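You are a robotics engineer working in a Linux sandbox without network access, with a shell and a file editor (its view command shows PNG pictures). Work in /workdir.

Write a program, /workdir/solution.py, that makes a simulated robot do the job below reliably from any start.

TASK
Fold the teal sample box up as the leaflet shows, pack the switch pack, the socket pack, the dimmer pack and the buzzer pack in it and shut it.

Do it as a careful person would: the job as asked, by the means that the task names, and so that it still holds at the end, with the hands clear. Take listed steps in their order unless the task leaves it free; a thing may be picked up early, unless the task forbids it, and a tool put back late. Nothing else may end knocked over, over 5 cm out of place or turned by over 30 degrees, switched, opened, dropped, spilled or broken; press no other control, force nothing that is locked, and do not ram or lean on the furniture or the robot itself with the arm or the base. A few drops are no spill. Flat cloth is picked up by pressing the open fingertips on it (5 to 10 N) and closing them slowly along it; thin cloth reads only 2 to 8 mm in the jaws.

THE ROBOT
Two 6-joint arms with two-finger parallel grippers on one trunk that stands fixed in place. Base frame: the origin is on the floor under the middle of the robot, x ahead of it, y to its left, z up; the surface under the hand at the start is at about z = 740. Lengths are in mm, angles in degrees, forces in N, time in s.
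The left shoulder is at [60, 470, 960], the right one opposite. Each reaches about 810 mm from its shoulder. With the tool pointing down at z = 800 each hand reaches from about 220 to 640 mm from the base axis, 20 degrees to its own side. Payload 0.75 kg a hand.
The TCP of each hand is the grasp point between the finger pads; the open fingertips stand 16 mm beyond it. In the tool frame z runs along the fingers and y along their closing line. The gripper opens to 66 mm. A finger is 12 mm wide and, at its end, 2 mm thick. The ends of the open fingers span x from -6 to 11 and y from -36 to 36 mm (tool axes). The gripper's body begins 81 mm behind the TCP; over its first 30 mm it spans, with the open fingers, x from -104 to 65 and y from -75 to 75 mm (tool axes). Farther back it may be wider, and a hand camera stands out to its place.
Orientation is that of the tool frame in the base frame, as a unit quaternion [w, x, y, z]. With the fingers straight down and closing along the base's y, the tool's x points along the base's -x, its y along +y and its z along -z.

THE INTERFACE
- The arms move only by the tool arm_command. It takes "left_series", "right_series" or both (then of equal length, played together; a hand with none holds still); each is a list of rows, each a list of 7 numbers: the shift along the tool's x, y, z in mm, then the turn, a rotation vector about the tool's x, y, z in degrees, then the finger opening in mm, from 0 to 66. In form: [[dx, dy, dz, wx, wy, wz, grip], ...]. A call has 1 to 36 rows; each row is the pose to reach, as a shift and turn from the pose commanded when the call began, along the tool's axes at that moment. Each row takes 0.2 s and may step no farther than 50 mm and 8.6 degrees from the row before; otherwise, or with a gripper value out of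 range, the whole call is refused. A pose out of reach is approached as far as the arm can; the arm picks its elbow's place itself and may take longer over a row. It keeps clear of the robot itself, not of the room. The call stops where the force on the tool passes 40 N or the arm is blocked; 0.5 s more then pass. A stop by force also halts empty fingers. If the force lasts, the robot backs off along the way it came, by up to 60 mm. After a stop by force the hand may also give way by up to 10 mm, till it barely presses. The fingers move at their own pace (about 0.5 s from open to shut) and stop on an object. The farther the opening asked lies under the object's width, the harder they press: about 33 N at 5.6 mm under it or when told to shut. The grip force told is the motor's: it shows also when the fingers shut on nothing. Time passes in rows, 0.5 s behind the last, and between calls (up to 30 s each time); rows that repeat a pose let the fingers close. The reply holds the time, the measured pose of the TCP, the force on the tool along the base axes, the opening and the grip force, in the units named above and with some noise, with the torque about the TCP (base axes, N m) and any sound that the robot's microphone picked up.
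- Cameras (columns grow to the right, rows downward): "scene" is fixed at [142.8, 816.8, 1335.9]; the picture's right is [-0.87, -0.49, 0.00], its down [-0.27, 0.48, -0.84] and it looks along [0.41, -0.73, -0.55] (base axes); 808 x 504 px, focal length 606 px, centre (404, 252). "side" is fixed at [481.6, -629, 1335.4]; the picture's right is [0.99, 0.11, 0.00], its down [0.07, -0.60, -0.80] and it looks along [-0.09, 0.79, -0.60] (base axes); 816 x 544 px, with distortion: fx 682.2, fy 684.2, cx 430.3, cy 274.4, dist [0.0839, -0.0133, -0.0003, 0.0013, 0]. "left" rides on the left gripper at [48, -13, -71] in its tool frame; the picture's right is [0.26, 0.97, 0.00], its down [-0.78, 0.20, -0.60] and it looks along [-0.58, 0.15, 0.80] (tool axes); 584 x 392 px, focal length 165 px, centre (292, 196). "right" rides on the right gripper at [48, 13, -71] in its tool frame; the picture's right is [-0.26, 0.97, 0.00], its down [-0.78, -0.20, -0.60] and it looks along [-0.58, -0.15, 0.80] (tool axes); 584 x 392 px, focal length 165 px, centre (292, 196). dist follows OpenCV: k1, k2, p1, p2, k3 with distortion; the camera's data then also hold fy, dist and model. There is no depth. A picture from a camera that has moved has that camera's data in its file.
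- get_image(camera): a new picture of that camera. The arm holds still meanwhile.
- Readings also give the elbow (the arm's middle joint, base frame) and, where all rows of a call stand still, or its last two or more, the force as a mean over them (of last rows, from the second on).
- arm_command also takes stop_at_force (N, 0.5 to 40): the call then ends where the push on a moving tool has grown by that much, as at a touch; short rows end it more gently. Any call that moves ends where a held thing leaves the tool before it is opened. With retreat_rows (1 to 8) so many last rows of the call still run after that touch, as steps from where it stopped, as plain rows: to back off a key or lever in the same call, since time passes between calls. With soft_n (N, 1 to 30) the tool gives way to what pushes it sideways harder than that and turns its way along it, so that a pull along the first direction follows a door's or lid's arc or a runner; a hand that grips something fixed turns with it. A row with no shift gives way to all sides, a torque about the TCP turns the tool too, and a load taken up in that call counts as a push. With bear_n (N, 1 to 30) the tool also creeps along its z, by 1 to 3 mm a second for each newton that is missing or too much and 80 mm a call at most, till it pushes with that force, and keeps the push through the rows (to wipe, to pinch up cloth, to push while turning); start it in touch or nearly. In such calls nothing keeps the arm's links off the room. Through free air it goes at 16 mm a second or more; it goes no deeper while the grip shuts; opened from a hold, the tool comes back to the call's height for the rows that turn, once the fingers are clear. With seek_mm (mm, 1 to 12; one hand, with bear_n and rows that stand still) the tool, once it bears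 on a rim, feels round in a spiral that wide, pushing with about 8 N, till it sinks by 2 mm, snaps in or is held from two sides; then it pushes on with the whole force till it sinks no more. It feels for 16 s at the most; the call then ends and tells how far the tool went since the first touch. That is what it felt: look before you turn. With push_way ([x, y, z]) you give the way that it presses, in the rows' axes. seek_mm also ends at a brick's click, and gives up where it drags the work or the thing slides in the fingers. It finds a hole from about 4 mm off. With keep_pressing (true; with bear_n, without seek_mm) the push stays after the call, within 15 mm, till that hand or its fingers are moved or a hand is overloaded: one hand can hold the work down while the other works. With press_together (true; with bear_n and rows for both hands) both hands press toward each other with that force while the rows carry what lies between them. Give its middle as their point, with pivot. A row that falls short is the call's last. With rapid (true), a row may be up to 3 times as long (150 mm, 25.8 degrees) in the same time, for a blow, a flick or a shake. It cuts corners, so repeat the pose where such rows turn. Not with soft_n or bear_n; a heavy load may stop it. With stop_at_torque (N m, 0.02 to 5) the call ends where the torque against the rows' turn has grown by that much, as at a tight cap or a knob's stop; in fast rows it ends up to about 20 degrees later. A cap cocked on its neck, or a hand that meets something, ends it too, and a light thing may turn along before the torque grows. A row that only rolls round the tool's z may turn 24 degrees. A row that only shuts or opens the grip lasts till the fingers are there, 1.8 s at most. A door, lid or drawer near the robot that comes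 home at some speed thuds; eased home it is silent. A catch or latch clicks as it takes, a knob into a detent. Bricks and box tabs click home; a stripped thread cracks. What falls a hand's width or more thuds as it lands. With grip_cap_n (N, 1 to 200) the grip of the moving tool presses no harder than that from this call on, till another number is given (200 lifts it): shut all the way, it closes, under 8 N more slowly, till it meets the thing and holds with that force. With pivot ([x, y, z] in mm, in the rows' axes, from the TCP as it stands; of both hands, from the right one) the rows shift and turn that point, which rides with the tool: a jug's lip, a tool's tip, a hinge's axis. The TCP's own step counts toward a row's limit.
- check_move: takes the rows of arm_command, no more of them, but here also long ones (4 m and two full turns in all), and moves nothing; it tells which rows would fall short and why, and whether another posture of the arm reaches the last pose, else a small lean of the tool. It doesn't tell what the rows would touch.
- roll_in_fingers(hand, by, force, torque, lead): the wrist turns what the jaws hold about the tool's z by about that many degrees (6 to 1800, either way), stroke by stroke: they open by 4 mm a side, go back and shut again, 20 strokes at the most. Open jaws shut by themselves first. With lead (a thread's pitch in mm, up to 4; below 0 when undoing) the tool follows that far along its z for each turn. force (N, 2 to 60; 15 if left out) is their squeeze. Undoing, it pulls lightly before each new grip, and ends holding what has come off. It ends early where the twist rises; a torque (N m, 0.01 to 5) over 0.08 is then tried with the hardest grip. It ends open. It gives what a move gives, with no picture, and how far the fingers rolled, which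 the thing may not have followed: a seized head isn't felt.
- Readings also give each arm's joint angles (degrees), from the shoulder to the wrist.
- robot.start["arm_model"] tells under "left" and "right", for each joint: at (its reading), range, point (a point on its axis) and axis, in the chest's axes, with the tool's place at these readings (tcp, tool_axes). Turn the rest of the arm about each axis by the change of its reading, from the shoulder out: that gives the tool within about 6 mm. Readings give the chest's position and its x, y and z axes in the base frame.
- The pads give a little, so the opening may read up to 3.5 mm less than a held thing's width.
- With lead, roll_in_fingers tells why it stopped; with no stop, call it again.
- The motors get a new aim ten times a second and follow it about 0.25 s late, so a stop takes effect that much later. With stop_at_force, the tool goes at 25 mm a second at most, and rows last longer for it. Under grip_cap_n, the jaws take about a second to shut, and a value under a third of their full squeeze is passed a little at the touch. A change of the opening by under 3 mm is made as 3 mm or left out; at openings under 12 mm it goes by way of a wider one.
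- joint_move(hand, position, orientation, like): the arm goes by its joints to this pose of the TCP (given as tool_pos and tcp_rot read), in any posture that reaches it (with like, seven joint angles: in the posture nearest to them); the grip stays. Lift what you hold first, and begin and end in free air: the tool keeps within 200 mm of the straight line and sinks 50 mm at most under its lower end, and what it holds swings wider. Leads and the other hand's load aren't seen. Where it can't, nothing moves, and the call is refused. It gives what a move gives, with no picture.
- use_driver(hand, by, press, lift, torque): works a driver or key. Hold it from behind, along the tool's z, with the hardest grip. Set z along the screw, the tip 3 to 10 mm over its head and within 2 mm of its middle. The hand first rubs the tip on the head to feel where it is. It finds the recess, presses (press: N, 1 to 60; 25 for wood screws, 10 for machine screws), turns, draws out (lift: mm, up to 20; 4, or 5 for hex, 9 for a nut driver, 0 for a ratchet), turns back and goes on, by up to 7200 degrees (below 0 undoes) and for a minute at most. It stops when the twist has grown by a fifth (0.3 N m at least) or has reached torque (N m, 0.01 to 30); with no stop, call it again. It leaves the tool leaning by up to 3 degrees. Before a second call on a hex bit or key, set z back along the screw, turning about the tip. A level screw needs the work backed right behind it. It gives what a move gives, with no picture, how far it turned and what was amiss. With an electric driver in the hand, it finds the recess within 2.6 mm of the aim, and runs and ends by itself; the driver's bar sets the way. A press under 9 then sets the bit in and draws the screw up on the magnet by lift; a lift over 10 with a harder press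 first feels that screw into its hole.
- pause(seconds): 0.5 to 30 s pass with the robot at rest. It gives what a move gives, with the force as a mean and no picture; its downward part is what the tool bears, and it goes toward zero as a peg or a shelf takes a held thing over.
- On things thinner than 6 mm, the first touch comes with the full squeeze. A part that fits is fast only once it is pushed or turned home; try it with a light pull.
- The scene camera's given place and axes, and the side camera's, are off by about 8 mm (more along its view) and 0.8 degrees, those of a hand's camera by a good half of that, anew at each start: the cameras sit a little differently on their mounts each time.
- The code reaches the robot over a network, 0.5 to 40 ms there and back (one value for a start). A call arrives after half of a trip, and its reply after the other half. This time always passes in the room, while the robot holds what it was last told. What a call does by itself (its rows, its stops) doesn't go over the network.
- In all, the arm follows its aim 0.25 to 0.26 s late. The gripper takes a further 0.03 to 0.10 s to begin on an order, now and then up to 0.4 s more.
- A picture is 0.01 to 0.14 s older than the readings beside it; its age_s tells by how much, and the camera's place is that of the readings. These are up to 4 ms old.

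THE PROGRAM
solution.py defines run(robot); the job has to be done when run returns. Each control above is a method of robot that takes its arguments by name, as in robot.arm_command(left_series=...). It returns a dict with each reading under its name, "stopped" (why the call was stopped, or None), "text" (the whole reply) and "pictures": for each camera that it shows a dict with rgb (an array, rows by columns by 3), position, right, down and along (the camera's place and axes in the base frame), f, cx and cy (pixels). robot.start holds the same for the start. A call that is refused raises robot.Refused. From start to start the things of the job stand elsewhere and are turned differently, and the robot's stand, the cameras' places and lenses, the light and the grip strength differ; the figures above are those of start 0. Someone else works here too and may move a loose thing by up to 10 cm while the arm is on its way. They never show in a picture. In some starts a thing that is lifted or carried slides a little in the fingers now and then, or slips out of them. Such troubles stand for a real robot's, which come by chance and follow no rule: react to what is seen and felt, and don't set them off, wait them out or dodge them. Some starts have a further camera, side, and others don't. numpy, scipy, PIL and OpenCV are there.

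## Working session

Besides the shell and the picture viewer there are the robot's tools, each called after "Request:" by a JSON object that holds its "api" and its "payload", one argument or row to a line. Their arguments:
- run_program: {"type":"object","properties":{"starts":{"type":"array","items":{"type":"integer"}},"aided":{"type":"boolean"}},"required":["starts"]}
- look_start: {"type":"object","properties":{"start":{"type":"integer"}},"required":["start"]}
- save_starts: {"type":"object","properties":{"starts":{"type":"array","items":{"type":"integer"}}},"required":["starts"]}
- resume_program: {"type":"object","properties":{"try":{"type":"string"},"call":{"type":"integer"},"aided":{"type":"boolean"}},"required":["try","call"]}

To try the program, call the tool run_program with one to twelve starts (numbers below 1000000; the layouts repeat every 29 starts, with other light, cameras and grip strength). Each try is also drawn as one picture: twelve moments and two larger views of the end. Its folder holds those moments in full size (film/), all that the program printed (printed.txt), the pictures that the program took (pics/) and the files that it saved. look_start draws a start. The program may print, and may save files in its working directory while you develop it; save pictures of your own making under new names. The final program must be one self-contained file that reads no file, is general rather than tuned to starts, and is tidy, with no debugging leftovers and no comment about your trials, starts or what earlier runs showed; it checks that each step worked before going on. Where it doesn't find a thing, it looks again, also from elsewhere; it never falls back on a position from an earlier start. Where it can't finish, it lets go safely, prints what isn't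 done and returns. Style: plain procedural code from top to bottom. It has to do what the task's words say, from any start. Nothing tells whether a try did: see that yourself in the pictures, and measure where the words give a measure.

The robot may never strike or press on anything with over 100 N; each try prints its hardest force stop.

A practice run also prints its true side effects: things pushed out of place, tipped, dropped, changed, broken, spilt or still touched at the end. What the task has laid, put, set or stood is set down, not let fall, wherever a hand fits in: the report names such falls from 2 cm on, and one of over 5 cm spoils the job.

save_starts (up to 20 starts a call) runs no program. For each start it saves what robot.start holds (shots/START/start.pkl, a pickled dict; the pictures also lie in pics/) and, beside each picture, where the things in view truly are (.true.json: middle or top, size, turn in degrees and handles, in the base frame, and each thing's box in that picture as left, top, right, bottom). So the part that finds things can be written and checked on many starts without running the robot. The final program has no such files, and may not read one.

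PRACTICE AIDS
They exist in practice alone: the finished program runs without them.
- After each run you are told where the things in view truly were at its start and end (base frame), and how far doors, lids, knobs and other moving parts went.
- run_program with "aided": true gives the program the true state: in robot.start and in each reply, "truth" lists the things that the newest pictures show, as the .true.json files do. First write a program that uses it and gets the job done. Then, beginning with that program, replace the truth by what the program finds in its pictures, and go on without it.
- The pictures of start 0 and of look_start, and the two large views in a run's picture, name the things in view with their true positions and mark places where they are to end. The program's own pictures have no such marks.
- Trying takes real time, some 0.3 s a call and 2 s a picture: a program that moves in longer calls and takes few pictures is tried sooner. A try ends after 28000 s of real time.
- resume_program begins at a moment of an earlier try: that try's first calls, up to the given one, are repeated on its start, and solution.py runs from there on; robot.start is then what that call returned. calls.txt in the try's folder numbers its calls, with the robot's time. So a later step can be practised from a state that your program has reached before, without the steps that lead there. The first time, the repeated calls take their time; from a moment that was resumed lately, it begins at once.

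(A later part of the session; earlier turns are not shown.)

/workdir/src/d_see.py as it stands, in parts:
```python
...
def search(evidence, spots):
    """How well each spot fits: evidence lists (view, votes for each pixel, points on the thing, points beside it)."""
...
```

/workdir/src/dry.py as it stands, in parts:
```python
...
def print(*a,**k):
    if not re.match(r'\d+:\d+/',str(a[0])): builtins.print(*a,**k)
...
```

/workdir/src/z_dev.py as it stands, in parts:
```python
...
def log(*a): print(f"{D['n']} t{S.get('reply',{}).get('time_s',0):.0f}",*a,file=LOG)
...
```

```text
truly, parts that move: teal sample box lid flap turns from 90 (shut) to 0 (open) degrees: 0 at the start, 0 to 117 on the way, 85.7 at the end; teal sample box right back ear turns from 90 (shut) to 0 (open) degrees: 0 at the start, -11 to 158.4 on the way, 89.6 at the end; teal sample box right lid wing turns from 90 (shut) to 0 (open) degrees: 0 at the start, 0 to 172 on the way, 96.7 at the end; teal sample box right side turns from 90 (shut) to 0 (open) degrees: -0 at the start, -0 to 140.3 on the way, 89.5 at the end; teal sample box lid turns from 90 (shut) to 0 (open) degrees: -0 at the start, -0.2 to 94.1 on the way, 94.1 at the end; teal sample box back wall turns from 90 (shut) to 0 (open) degrees: -0 at the start, -4.8 to 90.6 on the way, 87.6 at the end; teal sample box right front ear turns from 90 (shut) to 0 (open) degrees: -0 at the start, -11 to 156.1 on the way, 89.6 at the end; teal sample box left lid wing turns from 90 (shut) to 0 (open) degrees: 0 at the start, 0 to 172 on the way, 94 at the end
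0:23/77s 1:241/360s 2:288/465s 3:308/507s 4:335/568s 5:347/597s 6:450/742s 7:481/793s 8:687/1078s 9:719/1125s 10:753/1179s 11:769/1205s 12:803/1253s 13:830/1302s cpu 79 LS=90 RS=90 LF=90 LB=90 RB=90 WT=89 BW=88 LID=94 LW=94 RW=97

start 1139: the program ran to its end; ended at 1291 s after 836 calls; force stops 4, the hardest at 54 N; side effects: none; picture: runs/082_start1139/film.png
truly, at the start (base frame, mm): teal sample box middle [431.0, 108.0, 741.0], turned -23.0 degrees; switch pack middle [339.0, -170.0, 755.0], turned -98.0 degrees; teal sample box inside top [431.0, 110.0, 743.0], turned -23.0 degrees; socket pack middle [478.0, -188.0, 755.0], turned -71.0 degrees; dimmer pack middle [412.0, -114.0, 755.0], turned 178.0 degrees; buzzer pack middle [600.0, -104.0, 755.0], turned -136.0 degrees; teal sample box left side middle [330.0, 151.0, 741.0], turned to -0.0 degrees (shut 90.0, open 0.0); teal sample box left front ear middle [293.0, 63.0, 741.0], turned to -0.0 degrees (shut 90.0, open 0.0); teal sample box front wall middle [394.0, 21.0, 741.0], turned to -0.0 degrees (shut 90.0, open 0.0); teal sample box wall top middle [383.0, -5.0, 741.0], turned to -0.0 degrees (shut 90.0, open 0.0); teal sample box left back ear middle [367.0, 237.0, 741.0], turned to 0.0 degrees (shut 90.0, open 0.0); teal sample box inner wall middle [372.0, -30.0, 741.0], turned to -0.0 degrees (shut 90.0, open 0.0); teal sample box back wall middle [467.0, 195.0, 741.0], turned to -0.0 degrees (shut 90.0, open 0.0); teal sample box right side middle [531.0, 66.0, 741.0], turned to -0.0 degrees (shut 90.0, open 0.0); teal sample box right front ear middle [494.0, -22.0, 741.0], turned to -0.0 degrees (shut 90.0, open 0.0); teal sample box left lid wing middle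 [413.0, 318.0, 741.0], turned to 0.0 degrees (shut 90.0, open 0.0)
truly, at the end (base frame, mm): teal sample box middle [381.0, 98.0, 741.0], turned -9.0 degrees; switch pack middle [333.0, 90.0, 758.0], turned 167.0 degrees; teal sample box inside top [381.0, 100.0, 743.0], turned -9.0 degrees; socket pack middle [409.0, 75.0, 758.0], turned 170.0 degrees; dimmer pack middle [350.0, 139.0, 758.0], turned 170.0 degrees; buzzer pack middle [418.0, 127.0, 758.0], turned -10.0 degrees; teal sample box left back ear middle [335.0, 172.0, 767.0], turned to 89.6 degrees (shut 90.0, open 0.0); teal sample box back wall middle [391.0, 167.0, 767.0], turned to 90.0 degrees (shut 90.0, open 0.0); teal sample box left lid wing middle [304.0, 113.0, 770.0], turned to 94.8 degrees (shut 90.0, open 0.0); teal sample box left side middle [298.0, 111.0, 767.0], turned to 89.4 degrees (shut 90.0, open 0.0); teal sample box lid middle [382.0, 103.0, 789.0], turned to 92.0 degrees (shut 90.0, open 0.0); teal sample box right lid wing middle [457.0, 89.0, 771.0], turned to 97.9 degrees (shut 90.0, open 0.0); teal sample box wall top middle [371.0, 33.0, 792.0], turned to 88.1 degrees (shut 90.0, open 0.0); teal sample box right side middle [464.0, 85.0, 767.0], turned to 89.4 degrees (shut 90.0, open 0.0); teal sample box lid flap middle [372.0, 40.0, 766.0], turned to 88.2 degrees (shut 90.0, open 0.0); teal sample box inner wall middle [371.0, 37.0, 767.0], turned to 91.0 degrees (shut 90.0, open 0.0)
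truly, parts that move: teal sample box left side turns from 90 (shut) to 0 (open) degrees: -0 at the start, -0 to 141.9 on the way, 89.4 at the end; teal sample box left front ear turns from 90 (shut) to 0 (open) degrees: -0 at the start, -14.4 to 154.8 on the way, 89.6 at the end; teal sample box front wall turns from 90 (shut) to 0 (open) degrees: -0 at the start, -10.3 to 90.6 on the way, 89.4 at the end; teal sample box wall top turns from 90 (shut) to 0 (open) degrees: -0 at the start, -0.2 to 90 on the way, 88.1 at the end; teal sample box left back ear turns from 90 (shut) to 0 (open) degrees: 0 at the start, -14.4 to 157.2 on the way, 89.6 at the end; teal sample box inner wall turns from 90 (shut) to 0 (open) degrees: -0 at the start, -0 to 132.1 on the way, 91 at the end; teal sample box back wall turns from 90 (shut) to 0 (open) degrees: -0 at the start, -0.8 to 90.7 on the way, 90 at the end; teal sample box right side turns from 90 (shut) to 0 (open) degrees: -0 at the start, -0 to 142.5 on the way, 89.4 at the end
0:28/88s 1:227/370s 2:246/407s 3:272/468s 4:295/525s 5:312/571s 6:431/734s 7:465/786s 8:688/1079s 9:717/1111s 10:736/1138s 11:770/1182s 12:804/1233s 13:834/1284s cpu 76 LS=89 RS=89 LB=90 RB=90 WT=88 BW=90 LID=92 LW=95 RW=98 FL=88
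```

```bash
cd /workdir; cat src/lgl.sh; grep -n "STEP 6" runs/082_start1157/log.txt; awk '$1>=278 && $1<=375' runs/082_start1157/log.txt | grep -v "free_path\|travel:" | cut -c1-170 | tail -62
```

```text
#!/bin/bash
# lgl.sh run from to [filter] : log without pack truth and repeated failed tracks
W=400 bash lg.sh $1 $2 $3 "track [a-z]* None${4:+\|$4}" | sed 's/[a-z]\{3\}:[0-9]* -*[0-9]* [0-9]* y[-0-9]* *t*[0-9]* *//g;' | awk '{if($2=="track"){if($1==p)next;p=$1} print}' | cut -c1-${W:-130}
391:278 t489 STEP 6 roll the front wall over
622:442 t745 STEP 6 roll the front wall over
774:533 t904 STEP 6 roll the front wall over
332 t561 lever:2121 l +[-2 -100 3] -[-2 -146 20] e2.8 w49.1 F12 | 433 240 y-14 z1 t0 WT=6 IW=71 
333 t563 lever:2121 l +[0 -102 91] -[0 -168 91] e1.9 w65.5 F8 | 433 241 y-14 z2 t0 WT=5 IW=55 
334 t563  track left d[-0.3 -0.2 -0.1] at 429.5 240.9 -13.6 n129 s0.91 WT=-0/5 IW=61/55~1.0
334 t563  better_spot ([], [array([440., 120.,  30.])]) 2.5s
336 t570  crept -1.2 1.0 0.2
336 t570  track left d[0.6 2.2 -0.3] at 430.1 243.2 -13.9 n66 s0.82 WT=0/5 IW=61/55
337 t571 slide_box:2006 l +[109 0 69] -[72 0 69] e2.0 w37.6 F17 |  
338 t572 pinch:1874 l +[107 0 17] -[69 0 17] e1.4 w37.6 F6 |  
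339 t573 pinch:1876 l +[89 -1 17] -[87 -1 17] e2.1 w1.9 F11 | 436 240 y-14 z2 t0 RS=89 
340 t577 slide_box:2009 l +[101 -60 18] -[99 -61 18] e2.0 w1.8 F22 | 443 118 y30 z2 t0 BW=-1 
341 t579 slide_box:2013 l +[98 0 93] -[68 -0 93] e2.2 w29.8 F7 | RS=82 
342 t579  crept -1.0 -0.0 0.0
342 t579  track left d[0.5 0.7 0.1] at 439.6 119.2 29.9 n76 s0.84 WT=-0/5 IW=60/55
342 t579  plan_for roll ('right', (1, -44, -20), ((0, 28, 3.0), 45, 17, 0)) 2.9s
344 t583  crept 0.6 0.6 -0.0
344 t583  track left d[0.7 -1.2 0.1] at 440.3 118.0 30.0 n87 s0.93 WT=-0/5
345 t585 hold_down:2059 l +[-3 25 11] -[-3 25 11] e1.3 w0.0 F6 |  
346 t586 hold_down:2062 l +[-4 27 4] -[-4 27 4] e2.9 w0.0 F27 | 443 118 y30 z1 t0 
348 t589  track right d[2.0 -1.9 0.1] at 442.2 116.0 30.1 n122 s0.65 LB=91/87 WT=0/5 IW=60/55
348 t589  track right d[2.0 -1.9 0.1] at 442.3 116.0 30.1 n122 s0.65 LB=91/87 WT=0/5 IW=60/55
349 t591 lift_front:2202 r +[-54 -123 43] -[-41 -168 7] e4.1 w59.5 F16 |  
350 t592 settle:358 r +[-55 -122 41] -[-41 -167 6] e2.5 w59.5 F21 |  
351 t593 settle:358 r +[-57 -122 42] -[-43 -168 6] e1.4 w59.5 F18 |  
352 t594 settle:358 r +[-57 -122 41] -[-44 -168 5] e0.3 w59.5 F3 |  
353 t594 lift_front:2204 r +[-56 -84 43] -[-43 -129 7] e2.1 w59.5 F18 |  
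354 t595 lift_front:2205 r +[-56 -81 43] -[-43 -127 7] e4.0 w59.8 F4 | IW=58 
355 t597 lift_front:2206 r +[-55 -72 70] -[-41 -117 33] e8.3 w60.0 F12 | FW=12 WT=8 IW=75 
356 t600 lift_front:2207 r +[-58 -26 83] -[-45 -71 47] e7.4 w59.5 F7 | FW=-0 WT=4 IW=58 
357 t603 lift_front:2208 r +[-57 -86 127] -[-44 -132 92] e1.5 w59.5 F8 | IW=53 
358 t603  track right d[-0.7 1.9 -0.0] at 441.5 117.9 30.0 n131 s0.61 LB=94/87 FW=2/-0~0.9
358 t603  track right d[-0.1 0.9 -0.1] at 442.1 116.9 30.0 n111 s0.51 LB=94/87 FW=4/-0~1.4 IW=60/53
358 t603  track right d[-0.7 1.8 -0.0] at 441.6 117.8 30.0 n132 s0.61 LB=94/87 FW=2/-0~0.9
358 t603  track right d[-0.7 1.9 -0.0] at 441.5 118.0 30.0 n131 s0.61 LB=94/87 FW=2/-0~0.9
358 t603  track right d[0.9 -0.2 -0.1] at 443.1 115.8 30.0 n115 s0.53 LB=92/87 FW=2/-0~1.1 IW=57/53
358 t603  track right None
358 t603  plan_for roll ('right', (1, -44, -20), ((0, 28, 3.0), 45, 17, 0)) 0.0s
359 t609 lift_front:2202 r +[-58 -123 41] -[-45 -168 5] e1.0 w59.5 F16 |  
360 t610 lift_front:2204 r +[-58 -83 40] -[-45 -129 4] e1.1 w59.6 F18 |  
361 t611 lift_front:2205 r +[-57 -81 42] -[-44 -126 6] e3.7 w59.8 F15 | FW=1 WT=5 IW=61 
362 t613 lift_front:2206 r +[-55 -73 69] -[-42 -118 32] e6.7 w59.8 F9 | FW=10 WT=9 IW=81 
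363 t615 lift_front:2207 r +[-59 -25 81] -[-46 -70 45] e6.8 w59.5 F18 | FW=1 WT=4 IW=60 
364 t618 lift_front:2208 r +[-57 -85 128] -[-43 -130 91] e2.0 w59.5 F9 | IW=51 
365 t618  track right d[3.4 5.6 0.9] at 445.0 123.4 30.9 n123 s0.57 LF=80/84 LB=96/87 FW=1/1~1.8
365 t618  track right d[3.4 5.6 0.9] at 445.0 123.4 30.9 n123 s0.57 LF=80/84 LB=96/87 FW=1/1~1.8
365 t618  track right d[3.1 5.0 0.8] at 444.7 122.8 30.9 n106 s0.54 LF=80/84 LB=95/87 FW=1/1~1.9
365 t618  track right d[3.4 5.5 0.9] at 445.0 123.4 30.9 n123 s0.57 LF=80/84 LB=96/87 FW=1/1~1.8
365 t618  track right d[0.5 0.5 -0.0] at 442.1 118.3 30.0 n124 s0.65 LB=94/87 FW=3/1~0.9
365 t618  track right None
365 t618  plan_for roll ('right', (1, -44, -20), ((0, 28, 3.0), 45, 17, 0)) 0.0s
366 t622 lift_front:2202 r +[-60 -123 40] -[-47 -168 4] e3.1 w59.5 F16 |  
367 t623 settle:358 r +[-58 -123 40] -[-45 -169 4] e1.9 w59.5 F18 |  
368 t623 settle:358 r +[-58 -121 40] -[-44 -166 5] e1.6 w59.5 F17 |  
369 t624 settle:358 r +[-57 -122 42] -[-44 -167 6] e0.6 w59.5 F19 |  
370 t625 lift_front:2204 r +[-56 -85 40] -[-43 -130 3] e1.8 w59.5 F18 |  
371 t626 lift_front:2205 r +[-56 -81 40] -[-43 -127 4] e3.4 w59.8 F4 | IW=55 
372 t628 lift_front:2206 r +[-54 -72 69] -[-41 -118 33] e7.8 w59.8 F11 | FW=9 WT=9 IW=82 
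373 t630 lift_front:2207 r +[-57 -25 82] -[-44 -71 46] e7.3 w59.5 F19 | FW=2 WT=4 IW=60 
374 t633 lift_front:2208 r +[-57 -86 125] -[-44 -132 89] e1.4 w59.5 F9 | IW=52 
375 t633  track right d[1.7 3.7 0.7] at 443.8 122.0 30.7 n106 s0.54 LB=95/87 FW=2/1~1.9
375 t633  track right d[1.7 3.7 0.7] at 443.8 122.0 30.7 n106 s0.54 LB=95/87 FW=2/1~1.9
375 t633  track right d[-0.7 0.1 -0.0] at 441.4 118.5 30.0 n130 s0.67 LB=93/87 FW=3/1~0.9
375 t633  plan_for roll ('right', (1, -44, -20), ((0, 28, 3.0), 45, 17, 0)) 0.0s
```

```bash
cd /workdir/src; grep -n "^LIFT\|^STAND_UP\|^ROLL_DOWN" -A1 c_model.py; grep -n "def lift_pose" -B14 -A 16 c_model.py; sed -n 205,236p c_model.py
```

```text
182:LIFT = [(-168, 5), (-130, 4.5), (-128.5, 10), (-127, 18), (-122, 27), (-113, 34), (-100, 39), (-87, 41), (-76, 41)]
183:STAND_UP = [(-140, 120, 42, -170), (-140, 61, 42, -170), (-100, 63, 42, -130), (-70, 66, 42, -100),
184-            (-43, 66, 42, -73.5)]
185:ROLL_DOWN = [(-42, 57, 33, -73.5), (-43, 49, 24, -73.5), (-46, 41, 12, -73), (-49, 35, 0, -73), (-52, 29, 0, -73)]
186-
161-
162-
163-def front_pose(way, y, z, lean, opening=0, finger=0, squeeze=0):
164-    """Jaws across the front wall, leaning outward; finger 1 is the inner one."""
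165-    roll, x, sway = way
166-    R = rot(1, sway) @ rot(0, lean)
167-    return aim(np.array([x, y, z]), -R[:, 2], roll * R[:, 1], opening, roll * finger, squeeze)
168-
169-
170-def roll_pose(way, y, z, lean, outer):
171-    """The inner fingertip at y and z, and the outer one at its own y."""
172-    return front_pose(way, y, z, lean, (y - outer) / cos(lean), 1)
173-
174-
175:def lift_pose(way, y, z):
176-    """The outer fingertip at y and z, with the inner wall standing between the jaws."""
177-    return front_pose(way, y, z, 40, 60, -1)
178-
179-
180-# The ways that lift the front wall by its far end, that stand it up with the inner wall over the ears, and that take
181-# the inner wall down inside. The front wall stays short of upright, so that the sides can close in and the ears sink.
182-LIFT = [(-168, 5), (-130, 4.5), (-128.5, 10), (-127, 18), (-122, 27), (-113, 34), (-100, 39), (-87, 41), (-76, 41)]
183-STAND_UP = [(-140, 120, 42, -170), (-140, 61, 42, -170), (-100, 63, 42, -130), (-70, 66, 42, -100),
184-            (-43, 66, 42, -73.5)]
185-ROLL_DOWN = [(-42, 57, 33, -73.5), (-43, 49, 24, -73.5), (-46, 41, 12, -73), (-49, 35, 0, -73), (-52, 29, 0, -73)]
186-
187-
188-def seat_pose(way, height, aside=0):
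189-    """Shut fingertips across the top of the rolled front wall."""
190-    roll, x, sway, lean = way
191-    R = rot(1, sway) @ rot(0, -lean)
    _, at, out, _ = PANELS[name]
    side = np.cross(EZ, out)
    point = at * [1, 1, 0] + along * side + (18 + height) * EZ - out * (3.5 if name == "front wall" else -1)
    return aim(point, -side * sin(sway) - EZ * cos(sway), roll * out, opening)


def lid_hand(way, y, z, tilt, opening, finger):
    """Jaws across the back wall, leaning back; finger 1 is the rear one."""
    roll, x = way
    return aim(np.array([x, y, z]), rot(0, -tilt) @ -EZ, roll * rot(0, -tilt) @ EY, opening, roll * finger)


def lid_pose(way, back, lid, along):
    """The front finger on the outside of the lid, so far along it, with the back wall and the lid at these angles."""
    point = np.array([69, CARD / 2]) + sum(length * np.array([cos(a), sin(a)]) for length, a in (
        (50.4, back), (along, back + lid), (2.5, back + lid - 90)))
    return lid_hand(way, *point, 35, 66, -1)


def corner_pose(way, tilt, behind=0):
    """The rear finger behind the back wall, and the front one tilted down on the lid."""
    return lid_hand(way, 71.5 + behind, 38 + behind / 2, tilt, 60 + behind, 1)


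def guide_pose(way, y, z):
    """The helping hand's fingertips, from the front: before the front wall or the lid's flap."""
    roll, azimuth = way
    R = rot(2, azimuth) @ rot(1, 45) @ DOWN
    return aim(np.array([0, y, z]), R[:, 2], roll * R[:, 1], 24 * (azimuth == -90))


def pack_grips(turns, leans, size=PACK):
```

```bash
cd /workdir; cat > /tmp/lift.py <<'EOF'
import glob,re,collections
R=collections.defaultdict(list)
for f in sorted(glob.glob('/workdir/runs/0[6-9]*/log.txt')):
    L=open(f).read().split('\n');way=None;fw=0;seq=[];box=None
    for i,l in enumerate(L):
        m=re.search(r"plan_for roll \('(\w+)', \(([^)]*)\)",l)
        if m: way=(m[1][0],m[2])
        m=re.search(r' at ([-\d.]+) ([-\d.]+) ([-\d.]+) n',l)
        if m: box=tuple(round(float(x)) for x in m.groups())
        if '|' in l:
            m=re.search(r'FW=(-?\d+)',l.split('|')[1])
            if m: fw=int(m[1])
        if 'lift_front' in l and not re.search('lift_front|settle',L[i+1]): seq.append((way,fw,box))
    if seq:
        R[seq[0][0]].append((f.split('/')[-2].replace('start',''),[s[1] for s in seq][:5],seq[0][2]))
for w,v in sorted(R.items()):
    print(w,len(v),'first ok',sum(x[1][0]>=25 for x in v),[x for x in v if x[1][0]<25])
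EOF
python3 /tmp/lift.py; grep -h "lift_front" runs/082_start1186/log.txt runs/082_start1215/log.txt | cut -c1-150; grep -h "plan_for roll" runs/082_*/log.txt | cut -d' ' -f4- | sed 's/ [0-9.]*s$//' | uniq -c
```

```text
('r', '1, -22, -10') 2 first ok 2 []
('r', '1, -22, -20') 6 first ok 3 [('063_13', [0, 8, 40], (328, 161, 15)), ('064_35', [18, 10, 42], (350, 140, 14)), ('064_42', [7, 42], (325, 167, 16))]
('r', '1, -44, -10') 26 first ok 18 [('062_15', [8, 40], (350, 140, 14)), ('062_21', [4, 40], (350, 120, -1)), ('063_2', [10, 40], (326, 162, 14)), ('071_1028', [23, 29], (333, 149, 14)), ('074_1055', [19, 41], (351, 122, -1)), ('075_1060', [3, 39], (350, 138, 15)), ('075_1065', [22], (349, 120, 0)), ('082_1188', [3, 38], (341, 147, 15))]
('r', '1, -44, -20') 42 first ok 34 [('064_38', [14, 2, 38], (358, 175, 16)), ('068_1030', [2, 40], (359, 170, 14)), ('068_1034', [17, 24, 39], (365, 160, 20)), ('074_1044', [19, 25], (381, 140, 14)), ('074_1053', [17, 27], (364, 174, 15)), ('075_1058', [19, 26], (362, 168, 17)), ('075_1064', [2, 38], (367, 171, 14)), ('082_1157', [0, 1, 2, 2, 2], (442, 116, 30))]
('r', '1, 0, -20') 8 first ok 5 [('062_10', [15, 40], (394, 122, 14)), ('064_43', [3, 38], (397, 124, 14)), ('074_1046', [2, 4, 40], (334, 146, 16))]
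('r', '1, 0, 20') 1 first ok 1 []
('r', '1, 22, 0') 1 first ok 0 [('062_11', [6, 42], (333, 100, -15))]
('r', '1, 22, 10') 4 first ok 2 [('063_24', [22, 28], (396, 64, -29)), ('074_1048', [2, 38], (381, 99, -30))]
('r', '1, 44, 0') 12 first ok 3 [('062_1', [4, 19, 41], (353, 76, -15)), ('063_11', [7, 25, 29], (335, 102, -16)), ('064_51', [21, 28], (357, 62, -1)), ('064_54', [18, 21, 40], (352, 14, 2)), ('064_57', [17, 23, 40], (358, 7, 0)), ('068_1018', [11, 40], (374, 0, -1)), ('071_1037', [6, 27, 30], (353, 62, -1)), ('074_1069', [20, 20, 36], (367, -11, 16)), ('082_1156', [9, 38], (356, -6, 16))]
('r', '1, 44, 10') 2 first ok 0 [('068_1032', [5, 40], (392, 56, -30)), ('075_1061', [6, 41], (395, 60, -30))]
385 t657 lift_front:2202 r +[-58 -122 41] -[-45 -167 4] e1.2 w59.8 F14 |  
386 t658 lift_front:2204 r +[-56 -85 40] -[-44 -130 4] e1.0 w59.8 F17 |  
387 t659 lift_front:2205 r +[-55 -83 42] -[-42 -129 5] e2.5 w60.5 F7 | FW=2 
388 t661 lift_front:2206 r +[-55 -76 65] -[-42 -123 27] e2.4 w60.5 F11 | FW=23 WT=6 IW=58 
389 t663 lift_front:2207 r +[-53 -30 83] -[-40 -76 46] e6.8 w60.5 F10 | LF=88 FW=83 WT=3 IW=52 
390 t666 lift_front:2208 r +[-55 -86 125] -[-42 -131 89] e2.0 w59.8 F8 | LF=86 FW=39 IW=55 
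358 t632 lift_front:2202 r +[-56 -122 43] -[-42 -168 7] e2.2 w59.9 F14 |  
360 t634 lift_front:2204 r +[-57 -86 39] -[-44 -132 3] e2.3 w59.9 F18 |  
361 t635 lift_front:2205 r +[-56 -84 41] -[-43 -130 4] e0.8 w60.7 F7 | FW=2 
362 t637 lift_front:2206 r +[-55 -76 65] -[-42 -122 28] e2.5 w60.7 F11 | FW=27 
363 t639 lift_front:2207 r +[-56 -32 81] -[-43 -78 45] e4.6 w60.3 F15 | LS=81 LF=88 RF=88 FW=82 
364 t642 lift_front:2208 r +[-58 -86 126] -[-45 -132 90] e0.6 w59.9 F8 | LF=84 FW=38 
      2 plan_for roll ('right', (1, -44, -10), ((0, 15, 3.0), 60, 25, 0))
      2 plan_for roll ('right', (1, -44, -20), ((0, 15, 3.0), 30, 17, 90))
      2 plan_for roll ('right', (1, -44, -20), ((-25, 15, 3.0), 75, 17, 0))
      2 plan_for roll ('right', (1, -44, -10), ((0, 15, 3.0), 75, 17, 0))
      2 plan_for roll ('right', (1, -44, -20), ((0, 28, 3.0), 45, 17, 0))
      3 plan_for roll ('right', (1, 44, 0), ((-25, 5, 3.0), 90, 25, 0))
     30 plan_for roll ('right', (1, -44, -20), ((0, 28, 3.0), 45, 17, 0))
      3 plan_for roll ('right', (1, -44, -10), ((0, 15, 3.0), 60, 25, 0))
      2 plan_for roll ('right', (1, -44, -20), ((0, 28, 3.0), 45, 17, 0))
      3 plan_for roll ('right', (1, -44, -10), ((0, 15, 3.0), 60, 25, 0))
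      2 plan_for roll ('right', (1, -44, -20), ((0, 28, 3.0), 45, 17, 0))
      2 plan_for roll ('right', (1, 44, 0), ((-25, 15, 3.0), 105, 17, 0))
```

```bash
cd /workdir; awk '$1>=942 && $1<=1030' runs/082_start1188/log.txt | grep -v "free_path\|travel:\|track [a-z]* None\|settle\|crept" | sed 's/[a-z]\{3\}:[0-9]* -*[0-9]* [0-9]* y[-0-9]* *t*[0-9]* *//g;' | awk '{if($3=="track"){if($1==p)next;p=$1} print}' | cut -c1-175; echo ...; tail -32 runs/082_start1188/log.txt | grep -v "free_path\|travel:\|settle\|crept"| sed 's/[a-z]\{3\}:[0-9]* -*[0-9]* [0-9]* y[-0-9]* *t*[0-9]* *//g;' | cut -c1-200
```

```text
942 t1388  track left d[1.9 0.7 -0.4] at 326.0 41.2 -1.6 n47 s0.92 LB=75/86 RB=83/87
942 t1388 STEP 13 shut the lid
942 t1388  plan_for lid ('left', (1, 0), (1, -90)) 0.0s
946 t1397 see_box:1693 r +[12 -86 147] -[-13 -86 148] e2.7 w25.6 F9 |  
949 t1405  track right d[9.1 0.9 -0.2] at 335.1 42.1 -1.8 n122 s0.79 
952 t1414 get_behind_lid:2483 r +[15 -75 37] -[-11 -75 37] e2.5 w25.6 F14 | 339 46 y-1 z1 t0 
954 t1416  track left d[-2.0 3.1 0.5] at 333.0 45.2 -1.3 n123 s0.76 
955 t1418 get_behind_lid:2487 l +[1 311 29] -[1 257 67] e2.2 w65.7 F6 | 
956 t1423 swing_lid:2495 l +[-0 76 50] -[0 22 88] e1.2 w66.1 F7 | 339 48 y-1 z1 t0 LB=90 RB=90 BW=90 LID=54 
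957 t1424 swing_lid:2497 l +[-0 75 42] -[-0 22 81] e2.6 w66.1 F7 | LID=60 
958 t1426 tuck_flap:2505 r +[11 -112 124] -[-15 -112 124] e3.7 w25.6 F9 |  
959 t1427 tuck_flap:2506 l +[-0 71 36] -[-0 22 73] e1.6 w61.0 F6 | LID=68 
960 t1428 tuck_flap:2507 r +[13 -95 118] -[-12 -94 118] e3.7 w25.6 F12 |  
962 t1431 tuck_flap:2509 r +[16 -54 82] -[-7 -54 82] e7.1 w23.6 F25 | 343 51 y0 z1 t0 BW=86 LID=76 FL=84 
963 t1432 tuck_flap:2511 r +[17 -53 82] -[-7 -53 82] e10.9 w24.1 F23 |  
964 t1432 tuck_flap:2512 l +[3 76 38] -[4 26 71] e5.6 w59.4 F29 | 
965 t1433 tuck_flap:2511 r +[18 -53 82] -[-7 -53 82] e16.8 w24.7 F29 |  
966 t1434 tuck_flap:2512 l +[4 76 41] -[4 26 71] e7.3 w58.1 F35 | FW=89 
967 t1435 tuck_flap:2511 r +[17 -54 82] -[-7 -54 81] e19.1 w23.9 F30 | FL=84 
968 t1436 tuck_flap:2512 l +[6 79 44] -[5 25 72] e0.0 w60.8 F3 | 344 51 y0 z1 t0 FL=82 STOP stopped in row 1 (left hand): the force on the tool passed its limit at 40 N (th
969 t1438 tuck_flap:2513 r +[12 -128 118] -[-10 -128 118] e8.3 w22.9 F16 | 344 52 y0 z1 t0 FL=67 
970 t1439 tuck_flap:2514 l +[6 70 47] -[7 10 62] e11.6 w61.4 F18 | 344 48 y0 z1 t0 BW=90 LID=83 FL=54 
971 t1441 press_lid:2520 l +[3 78 55] -[4 12 61] e8.5 w66.1 F8 | 344 47 y0 z1 t0 BW=88 LID=86 FL=44 
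972 t1444 press_lid:2521 l +[3 79 85] -[4 13 90] e10.6 w65.9 F10 | BW=84 LID=67 FL=51 
973 t1446 shut_lid:2552 l +[3 -19 91] -[3 -44 93] e8.2 w25.4 F11 | LID=75 
975 t1449 press_lid:2520 l +[-0 -33 60] -[-0 -33 60] e8.1 w0.0 F12 | LID=88 FL=19 
976 t1453 press_lid:2521 l +[3 -31 83] -[3 -31 83] e4.9 w0.0 F7 | LID=78 FL=43 
979 t1456  track left d[-0.8 -1.1 0.8] at 332.2 44.1 -0.5 n57 s0.73 LID=49/52~1.4 FL=60/43
979 t1456  plan_for lid ('left', (1, 0), (1, -90)) 0.0s
980 t1460 get_behind_lid:2483 r +[16 -75 41] -[-7 -75 41] e7.1 w22.9 F16 | 344 48 y0 z1 t0 
981 t1461 get_behind_lid:2487 l +[2 205 25] -[1 151 63] e5.3 w65.5 F6 | 344 49 y0 z1 t0 
982 t1467 swing_lid:2495 l +[2 76 50] -[2 22 87] e1.8 w65.7 F14 | RB=89 BW=85 LID=64 
983 t1468 swing_lid:2497 l +[2 76 42] -[2 23 80] e2.2 w65.7 F7 | LID=70 
984 t1469 tuck_flap:2505 r +[11 -115 123] -[-12 -115 123] e1.9 w22.9 F9 |  
985 t1470 tuck_flap:2506 l +[2 72 38] -[2 24 74] e2.3 w60.8 F6 | BW=90 LID=69 
986 t1471 tuck_flap:2507 r +[12 -95 119] -[-11 -95 119] e4.0 w22.9 F12 |  
988 t1473 tuck_flap:2509 r +[12 -53 83] -[-12 -53 83] e4.8 w23.6 F28 | 344 49 y0 z5 t3 BW=86 LID=78 FL=73 
989 t1474 tuck_flap:2511 r +[14 -55 75] -[-10 -55 75] e5.7 w23.2 F13 | 346 51 y0 z3 t2 LID=81 FL=67 
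990 t1475 tuck_flap:2512 l +[3 76 34] -[4 24 68] e6.4 w62.1 F24 | 346 51 y1 z3 t1 FL=66 
991 t1475 tuck_flap:2511 r +[14 -58 67] -[-9 -58 67] e6.3 w23.2 F13 | 346 51 y1 z1 t0 LID=83 FL=61 
992 t1476 tuck_flap:2512 l +[3 76 34] -[4 23 65] e6.6 w61.7 F19 | 346 51 y0 z1 t0 FL=60 
993 t1477 tuck_flap:2511 r +[13 -59 64] -[-9 -59 64] e5.3 w22.7 F9 | LID=84 FL=56 
994 t1477 tuck_flap:2512 l +[3 76 35] -[4 21 62] e6.2 w61.6 F21 | BW=87 FL=53 
995 t1479 tuck_flap:2513 r +[9 -129 109] -[-13 -129 109] e2.5 w22.9 F15 | 345 49 y0 z1 t0 BW=90 LID=80 RW=96 
996 t1481 tuck_flap:2514 l +[4 70 43] -[4 11 57] e7.0 w59.9 F23 | 345 46 y0 z1 t0 LID=86 FL=24 
997 t1482 press_lid:2520 l +[3 76 52] -[4 10 57] e6.7 w66.1 F10 | FL=23 
998 t1486 press_lid:2521 l +[2 81 74] -[2 15 79] e2.4 w65.9 F9 | BW=85 LID=72 FL=43 
999 t1487 shut_lid:2552 l +[3 -19 82] -[3 -44 84] e3.6 w25.0 F20 | LID=79 
1002 t1491 press_lid:2520 l +[-1 -32 58] -[-1 -32 58] e5.5 w0.0 F13 | LID=89 FL=7 
1003 t1495 press_lid:2521 l +[2 -28 81] -[2 -28 81] e1.9 w0.0 F8 | LID=79 FL=33 
1006 t1498  track left d[1.6 0.2 0.5] at 333.8 44.4 -0.0 n53 s0.67 LID=50/53~1.4 RW=101/96 FL=60/34
1006 t1498  plan_for lid ('left', (1, 0), (1, -90)) 0.0s
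1007 t1502 get_behind_lid:2483 r +[12 -77 34] -[-11 -77 34] e2.1 w22.9 F14 | 345 47 y0 z1 t0 
1008 t1504 get_behind_lid:2487 l +[-2 199 24] -[-2 145 62] e4.0 w66.1 F5 | LB=86 
1009 t1509 swing_lid:2495 l +[2 79 49] -[2 25 87] e2.4 w65.9 F13 | 345 48 y0 z1 t0 LB=89 BW=84 LID=64 
1010 t1510 swing_lid:2497 l +[2 77 42] -[2 24 81] e1.9 w66.1 F6 | LID=69 
1011 t1512 tuck_flap:2505 r +[10 -115 122] -[-13 -115 123] e2.9 w22.9 F9 |  
1012 t1512 tuck_flap:2506 l +[1 74 37] -[2 25 74] e2.9 w61.2 F7 | BW=85 LID=74 
1013 t1513 tuck_flap:2507 r +[11 -96 118] -[-12 -96 118] e3.1 w22.9 F13 |  
1016 t1517 tuck_flap:2509 r +[14 -51 81] -[-9 -51 81] e3.8 w23.2 F25 | 347 50 y0 z7 t5 BW=86 LID=81 FL=66 
1017 t1517 tuck_flap:2511 r +[15 -55 72] -[-8 -55 72] e5.9 w23.0 F10 | 348 52 y0 z4 t2 LID=82 FL=63 
1018 t1518 tuck_flap:2512 l +[3 77 34] -[4 27 66] e8.0 w60.5 F23 | 348 53 y0 z2 t1 
1019 t1519 tuck_flap:2511 r +[15 -57 64] -[-8 -57 64] e6.8 w23.0 F11 | 348 53 y0 z1 t0 LID=84 FL=56 
1020 t1520 tuck_flap:2512 l +[4 77 34] -[4 25 63] e8.4 w60.1 F18 | FL=55 
1021 t1520 tuck_flap:2511 r +[15 -58 63] -[-8 -58 62] e5.0 w22.9 F10 | 
1022 t1521 tuck_flap:2512 l +[4 77 35] -[5 24 62] e7.8 w59.9 F21 | FL=53 
1023 t1523 tuck_flap:2513 r +[12 -132 106] -[-11 -132 106] e4.7 w22.9 F16 | 347 51 y0 z1 t0 BW=90 LID=81 FL=49 
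1024 t1524 tuck_flap:2514 l +[4 72 43] -[4 16 57] e6.6 w58.1 F22 | 348 49 y0 z1 t0 LID=87 FL=16 
1025 t1526 press_lid:2520 l +[2 78 51] -[4 13 57] e5.2 w66.1 F12 | 
1026 t1529 press_lid:2521 l +[1 84 74] -[1 19 79] e3.1 w65.9 F9 | BW=85 LID=73 FL=33 
1027 t1531 shut_lid:2552 l +[-1 -13 81] -[-0 -39 83] e4.6 w25.7 F11 | LID=79 
1030 t1535 press_lid:2520 l +[-0 -34 58] -[-0 -34 58] e6.5 w0.0 F15 | LID=89 FL=5 
...
1232 t1869  track left d[2.4 2.9 2.0] at 347.1 70.6 2.8 n100 s0.81 LID=53/55~1.0 RW=104/94 FL=59/24
1232 t1869  track left d[2.6 0.1 2.1] at 347.2 67.9 2.8 n85 s0.70 LID=55/55~1.3 RW=104/94 FL=60/24
1232 t1869  plan_for lid ('left', (1, -30), (1, -90)) 0.0s
1233 t1873 get_behind_lid:2483 r +[10 -76 35] -[-14 -76 35] e2.1 w23.8 F15 |  
1234 t1875 get_behind_lid:2487 l +[-30 202 23] -[-30 148 61] e2.9 w65.7 F5 |  
1235 t1880 swing_lid:2495 l +[-27 78 48] -[-27 25 86] e3.5 w65.5 F12 | 358 74 y3 z1 t0 LB=89 BW=83 LID=65 
1236 t1881 swing_lid:2497 l +[-28 78 41] -[-27 25 80] e2.5 w65.9 F6 | LID=69 
1237 t1883 tuck_flap:2505 r +[11 -114 123] -[-13 -114 123] e2.4 w23.8 F9 | BW=84 
1238 t1884 tuck_flap:2506 l +[-28 74 36] -[-28 25 73] e3.0 w60.8 F5 | BW=86 LID=74 
1239 t1885 tuck_flap:2507 r +[11 -97 116] -[-13 -97 116] e1.8 w23.8 F15 |  
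1240 t1886 tuck_flap:2509 r +[15 -50 83] -[-8 -49 83] e3.9 w23.6 F17 | 358 76 y3 z1 t0 LID=81 FL=44 
1241 t1887 tuck_flap:2511 r +[14 -50 73] -[-10 -50 73] e2.2 w23.6 F6 | BW=87 LID=85 FL=39 
1242 t1888 tuck_flap:2512 l +[-30 74 36] -[-29 23 69] e2.7 w61.0 F11 | 
1243 t1889 tuck_flap:2511 r +[13 -52 66] -[-11 -51 66] e1.5 w23.8 F6 | BW=88 LID=87 
1244 t1889 tuck_flap:2512 l +[-29 73 36] -[-28 20 67] e2.3 w61.0 F14 |  
1245 t1890 tuck_flap:2511 r +[12 -53 64] -[-12 -53 64] e1.4 w23.8 F7 | BW=89 FL=35 
1246 t1891 tuck_flap:2512 l +[-29 72 36] -[-29 18 64] e1.9 w60.8 F13 |  
1247 t1892 tuck_flap:2513 r +[11 -132 105] -[-12 -132 105] e5.6 w23.8 F17 | BW=90 LID=80 FL=28 
1248 t1894 tuck_flap:2514 l +[-28 72 42] -[-28 13 56] e5.0 w60.1 F22 | 359 75 y3 z1 t0 LID=88 FL=9 
1249 t1895 press_lid:2520 l +[-30 80 50] -[-29 14 56] e3.1 w66.1 F11 | FL=8 
1250 t1899 press_lid:2521 l +[-28 83 75] -[-27 17 79] e2.8 w65.9 F10 | BW=85 LID=73 FL=23 
1251 t1901 shut_lid:2552 l +[-28 -16 81] -[-28 -42 83] e3.6 w25.7 F6 | LID=80 
1253 t1904 press_lid:2520 l +[-32 -31 57] -[-32 -31 57] e5.4 w0.0 F14 | LID=90 FL=-0 
1254 t1908 press_lid:2521 l +[-31 -27 80] -[-31 -27 80] e1.6 w0.0 F8 | LID=80 FL=22 
1256 t1911  track left d[1.1 14.3 0.1] at 348.2 85.0 2.9 n91 s0.61 BW=89/52 LID=96/55~5.9 FL=88/23
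```

```bash
cd /workdir; cat > /tmp/lid.py <<'EOF'
import glob,re,sys
for f in sorted(glob.glob('/workdir/runs/0[6-9]*/log.txt')):
    if f.split('/')[-2]<'066': continue
    L=open(f).read().split('\n');A={};rows=[];cur=None;tb=None;est=None;side=None
    for l in L:
        m=re.search(r' at ([-\d.]+) ([-\d.]+) ([-\d.]+) n',l)
        if m: est=[float(x) for x in m.groups()]
        m=re.search(r"plan_for lid \('(\w)\w+', \(([^)]*)\), \(([^)]*)\)",l)
        if m: side=m[1]+m[2].replace(' ','')+'|'+m[3].replace(' ','')
        if '|' in l:
            t=l.split('|')[1]
            for k,v in re.findall(r'([A-Z]+)=(-?\d+)',t): A[k]=int(v)
            m=re.match(r' (-?\d+) (-?\d+) y(-?\d+)',t)
            if m: tb=[int(x) for x in m.groups()]
            if 'get_behind_lid' in l and ' +[' in l and (cur is None or len(cur)>1): cur=[f"{side} FL{A.get('FL')}"];rows.append(cur)
            if 'tuck_flap' in l and cur is not None:
                cur.append((A.get('BW'),A.get('LID'),A.get('FL'),re.search(r'-\[-?\d+ (-?\d+) (-?\d+)\]',l).groups(),re.search(r' F(\d+)',l)[1],round(tb[1]-est[1])))
    if rows:
        c=rows[0]
        if len(c)>6: print(f.split('/')[-2].replace('start',''),len(rows),c[0],'pre',c[3][:3],'push',c[4][:3],','.join(c[4][3]),'F'+c[4][4],'dy',c[3][5],c[4][5],'| end',c[-3][:3])
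EOF
python3 /tmp/lid.py | sed 's/, /,/g'
```

```text
066_58 1 l1,0|1,-90 FL63 pre (90,60,63) push (89,63,115) -53,80 F20 dy -4 -4 | end (89,75,112)
066_59 1 l1,0|1,-90 FL53 pre (90,60,53) push (85,70,111) -51,79 F21 dy -3 -2 | end (86,77,111)
066_61 1 l1,-30|1,-90 FL63 pre (90,66,63) push (87,72,105) -52,80 F15 dy -4 -4 | end (87,83,101)
066_63 1 l1,0|1,-90 FL63 pre (90,66,63) push (85,74,104) -52,82 F20 dy -3 -3 | end (87,80,100)
066_65 1 l1,0|1,-90 FL62 pre (90,62,62) push (86,70,107) -52,80 F20 dy 2 2 | end (88,73,107)
066_66 1 l1,0|1,-90 FL60 pre (90,63,60) push (88,67,107) -51,80 F23 dy 0 0 | end (90,75,108)
066_68 1 l1,0|1,-90 FL61 pre (90,61,61) push (90,61,116) -50,81 F22 dy 0 0 | end (89,74,114)
066_69 1 l1,0|1,-90 FL62 pre (90,65,62) push (88,69,110) -52,80 F18 dy -2 -2 | end (87,78,106)
066_70 1 l1,0|1,-90 FL62 pre (90,64,62) push (90,66,119) -51,78 F23 dy -1 -1 | end (90,72,118)
066_71 1 l1,0|1,-90 FL61 pre (90,65,61) push (85,73,95) -55,81 F19 dy 1 1 | end (87,78,105)
066_73 1 l1,0|1,-90 FL59 pre (90,60,59) push (84,69,114) -51,81 F20 dy -6 -6 | end (86,77,113)
066_74 1 l1,0|1,-90 FL59 pre (90,61,59) push (84,69,111) -52,80 F21 dy 1 2 | end (86,77,111)
068_1018 1 l1,0|1,-90 FL61 pre (90,66,61) push (86,73,98) -55,82 F16 dy -5 -5 | end (86,82,101)
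068_1022 1 l1,0|1,-120 FL60 pre (90,62,60) push (86,69,96) -55,83 F24 dy 2 2 | end (86,76,94)
068_1023 1 l1,0|1,-90 FL61 pre (90,64,61) push (90,66,105) -53,84 F22 dy -1 -1 | end (90,76,107)
068_1027 1 l1,0|1,-90 FL62 pre (90,64,62) push (87,69,106) -52,81 F24 dy 1 1 | end (86,80,101)
068_1029 1 l1,0|1,-90 FL62 pre (90,64,62) push (87,70,111) -52,80 F21 dy 2 2 | end (86,79,110)
068_1030 1 l1,0|1,-90 FL57 pre (90,60,57) push (84,70,113) -51,79 F21 dy -4 -4 | end (86,78,112)
068_1031 1 l1,0|1,-90 FL62 pre (90,63,62) push (89,66,111) -54,84 F20 dy 3 3 | end (88,75,108)
068_1032 1 l1,0|1,-90 FL63 pre (90,63,63) push (85,71,110) -51,80 F18 dy -3 -3 | end (85,78,110)
068_1033 1 l1,0|1,-90 FL58 pre (90,63,58) push (86,69,114) -51,77 F21 dy 2 2 | end (88,76,115)
068_1034 1 l1,0|1,-90 FL60 pre (90,64,60) push (88,69,110) -50,78 F22 dy 1 1 | end (87,79,106)
068_1035 1 l1,0|1,-90 FL62 pre (90,65,62) push (86,71,108) -53,81 F22 dy 1 1 | end (88,77,111)
071_1023 1 l1,0|1,-90 FL62 pre (90,66,62) push (88,70,106) -52,79 F22 dy 0 0 | end (86,80,104)
071_1028 1 l1,0|1,-90 FL60 pre (90,60,60) push (86,69,105) -54,80 F18 dy -1 -1 | end (89,74,111)
071_1036 1 l1,0|1,-90 FL60 pre (90,64,60) push (90,66,108) -52,80 F18 dy 0 0 | end (87,79,102)
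071_1037 1 l1,0|-1,-75 FL66 pre (90,62,66) push (86,68,114) -49,80 F17 dy -1 -1 | end (87,76,109)
071_1038 1 l1,0|1,-90 FL63 pre (90,62,63) push (86,69,106) -52,82 F20 dy 0 0 | end (86,80,106)
071_1039 1 l1,0|1,-75 FL60 pre (90,62,60) push (88,65,113) -49,80 F17 dy 2 2 | end (87,76,104)
071_1041 1 l1,0|1,-90 FL62 pre (90,62,62) push (87,68,113) -49,80 F17 dy 5 5 | end (86,77,108)
071_1042 1 l1,0|1,-120 FL61 pre (90,63,61) push (85,72,92) -55,82 F26 dy 3 3 | end (86,79,98)
071_1043 1 l1,-30|1,-90 FL62 pre (90,66,62) push (87,71,109) -50,79 F17 dy 0 0 | end (87,80,102)
071_1047 1 l1,0|1,-90 FL62 pre (90,62,62) push (89,65,62) -53,82 F15 dy -6 -6 | end (89,76,62)
071_73 2 l1,0|1,-90 FL60 pre (90,57,60) push (89,60,125) -51,79 F20 dy -8 -8 | end (90,64,118)
074_1044 1 l1,0|1,-90 FL60 pre (90,63,60) push (90,63,111) -52,80 F19 dy 1 1 | end (89,75,108)
074_1045 1 l1,0|1,-120 FL58 pre (90,60,58) push (88,64,112) -54,81 F28 dy -3 -3 | end (89,73,112)
074_1046 1 l1,0|1,-90 FL62 pre (90,63,62) push (85,71,109) -52,79 F22 dy 3 3 | end (87,79,109)
074_1049 1 l1,0|1,-90 FL62 pre (90,65,62) push (85,73,108) -53,80 F19 dy 0 0 | end (87,79,112)
074_1050 1 l1,0|1,-105 FL58 pre (90,62,58) push (86,69,101) -55,80 F29 dy 1 1 | end (86,80,101)
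074_1051 1 l1,0|1,-90 FL61 pre (90,61,61) push (85,70,108) -51,79 F18 dy 1 1 | end (86,78,106)
074_1052 1 l1,0|1,-90 FL61 pre (90,66,61) push (88,70,104) -52,80 F23 dy 1 1 | end (87,80,106)
074_1053 1 l1,0|1,-105 FL60 pre (90,62,60) push (85,71,97) -55,83 F31 dy -2 -2 | end (86,79,104)
074_1054 1 l1,0|1,-90 FL61 pre (90,62,61) push (90,63,111) -52,80 F23 dy 0 0 | end (90,74,111)
074_1055 1 l1,0|1,-90 FL59 pre (90,62,59) push (90,64,109) -52,82 F19 dy -1 -1 | end (88,77,105)
075_1056 1 l1,0|1,-105 FL59 pre (90,62,59) push (86,69,100) -54,80 F29 dy 0 0 | end (86,79,101)
075_1057 1 l1,0|1,-90 FL63 pre (90,63,63) push (87,69,107) -55,81 F18 dy -1 0 | end (88,76,111)
075_1058 1 l1,0|1,-105 FL62 pre (90,65,62) push (87,70,100) -56,78 F26 dy 3 3 | end (86,82,103)
075_1059 1 l1,0|1,-120 FL56 pre (90,63,56) push (85,72,97) -55,82 F27 dy -2 -3 | end (86,80,99)
075_1060 1 l1,0|1,-90 FL64 pre (90,63,64) push (90,63,114) -51,79 F20 dy 2 2 | end (90,75,112)
075_1061 3 l1,0|1,-75 FL64 pre (90,60,64) push (88,64,118) -50,81 F20 dy -7 -7 | end (86,74,112)
075_1062 1 l1,0|1,-105 FL61 pre (90,63,61) push (87,69,104) -55,81 F26 dy 1 1 | end (86,79,103)
075_1063 1 l1,0|1,-105 FL66 pre (90,64,66) push (90,65,102) -54,82 F28 dy 4 4 | end (90,76,103)
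075_1064 1 l1,0|1,-120 FL63 pre (90,63,63) push (85,70,96) -56,84 F28 dy 0 0 | end (85,79,98)
075_1065 1 l1,0|1,-90 FL60 pre (90,61,60) push (90,64,113) -51,81 F20 dy 1 1 | end (88,74,110)
075_1077 1 l1,0|-1,-90 FL62 pre (90,61,62) push (89,64,112) -52,80 F16 dy -4 -4 | end (89,74,110)
075_1098 1 l1,-30|1,-90 FL60 pre (90,62,60) push (90,64,112) -51,79 F17 dy 2 2 | end (90,73,110)
082_1134 1 l1,-30|1,-90 FL60 pre (90,69,60) push (86,76,86) -55,82 F27 dy -4 -4 | end (87,83,106)
082_1139 1 l1,0|1,-90 FL64 pre (90,63,64) push (90,63,114) -50,79 F19 dy 0 0 | end (90,73,111)
082_1140 1 l1,0|1,-105 FL61 pre (90,61,61) push (85,70,104) -54,83 F29 dy -4 -4 | end (86,77,108)
082_1144 1 l1,0|1,-90 FL63 pre (90,60,63) push (89,63,122) -51,80 F18 dy -2 -2 | end (89,73,117)
082_1154 1 l1,0|1,-105 FL62 pre (90,63,62) push (85,71,102) -54,81 F25 dy 1 1 | end (86,80,105)
082_1156 1 l1,-30|1,-90 FL64 pre (90,64,64) push (90,66,110) -51,81 F16 dy 3 3 | end (90,76,109)
082_1159 1 l1,-30|1,-75 FL60 pre (90,65,60) push (89,68,105) -51,80 F16 dy 2 2 | end (87,81,98)
082_1186 1 l1,0|1,-105 FL62 pre (90,62,62) push (89,66,106) -53,81 F24 dy 3 3 | end (90,74,110)
082_1188 11 l1,0|1,-90 FL66 pre (90,68,66) push (86,76,84) -54,82 F25 dy 3 6 | end (86,76,82)
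082_1215 1 l1,0|1,-105 FL60 pre (90,65,60) push (87,70,96) -54,82 F17 dy 4 4 | end (86,82,93)
082_1217 1 l1,-30|1,-60 FL63 pre (90,65,63) push (87,71,106) -50,80 F17 dy 2 2 | end (87,81,95)
```

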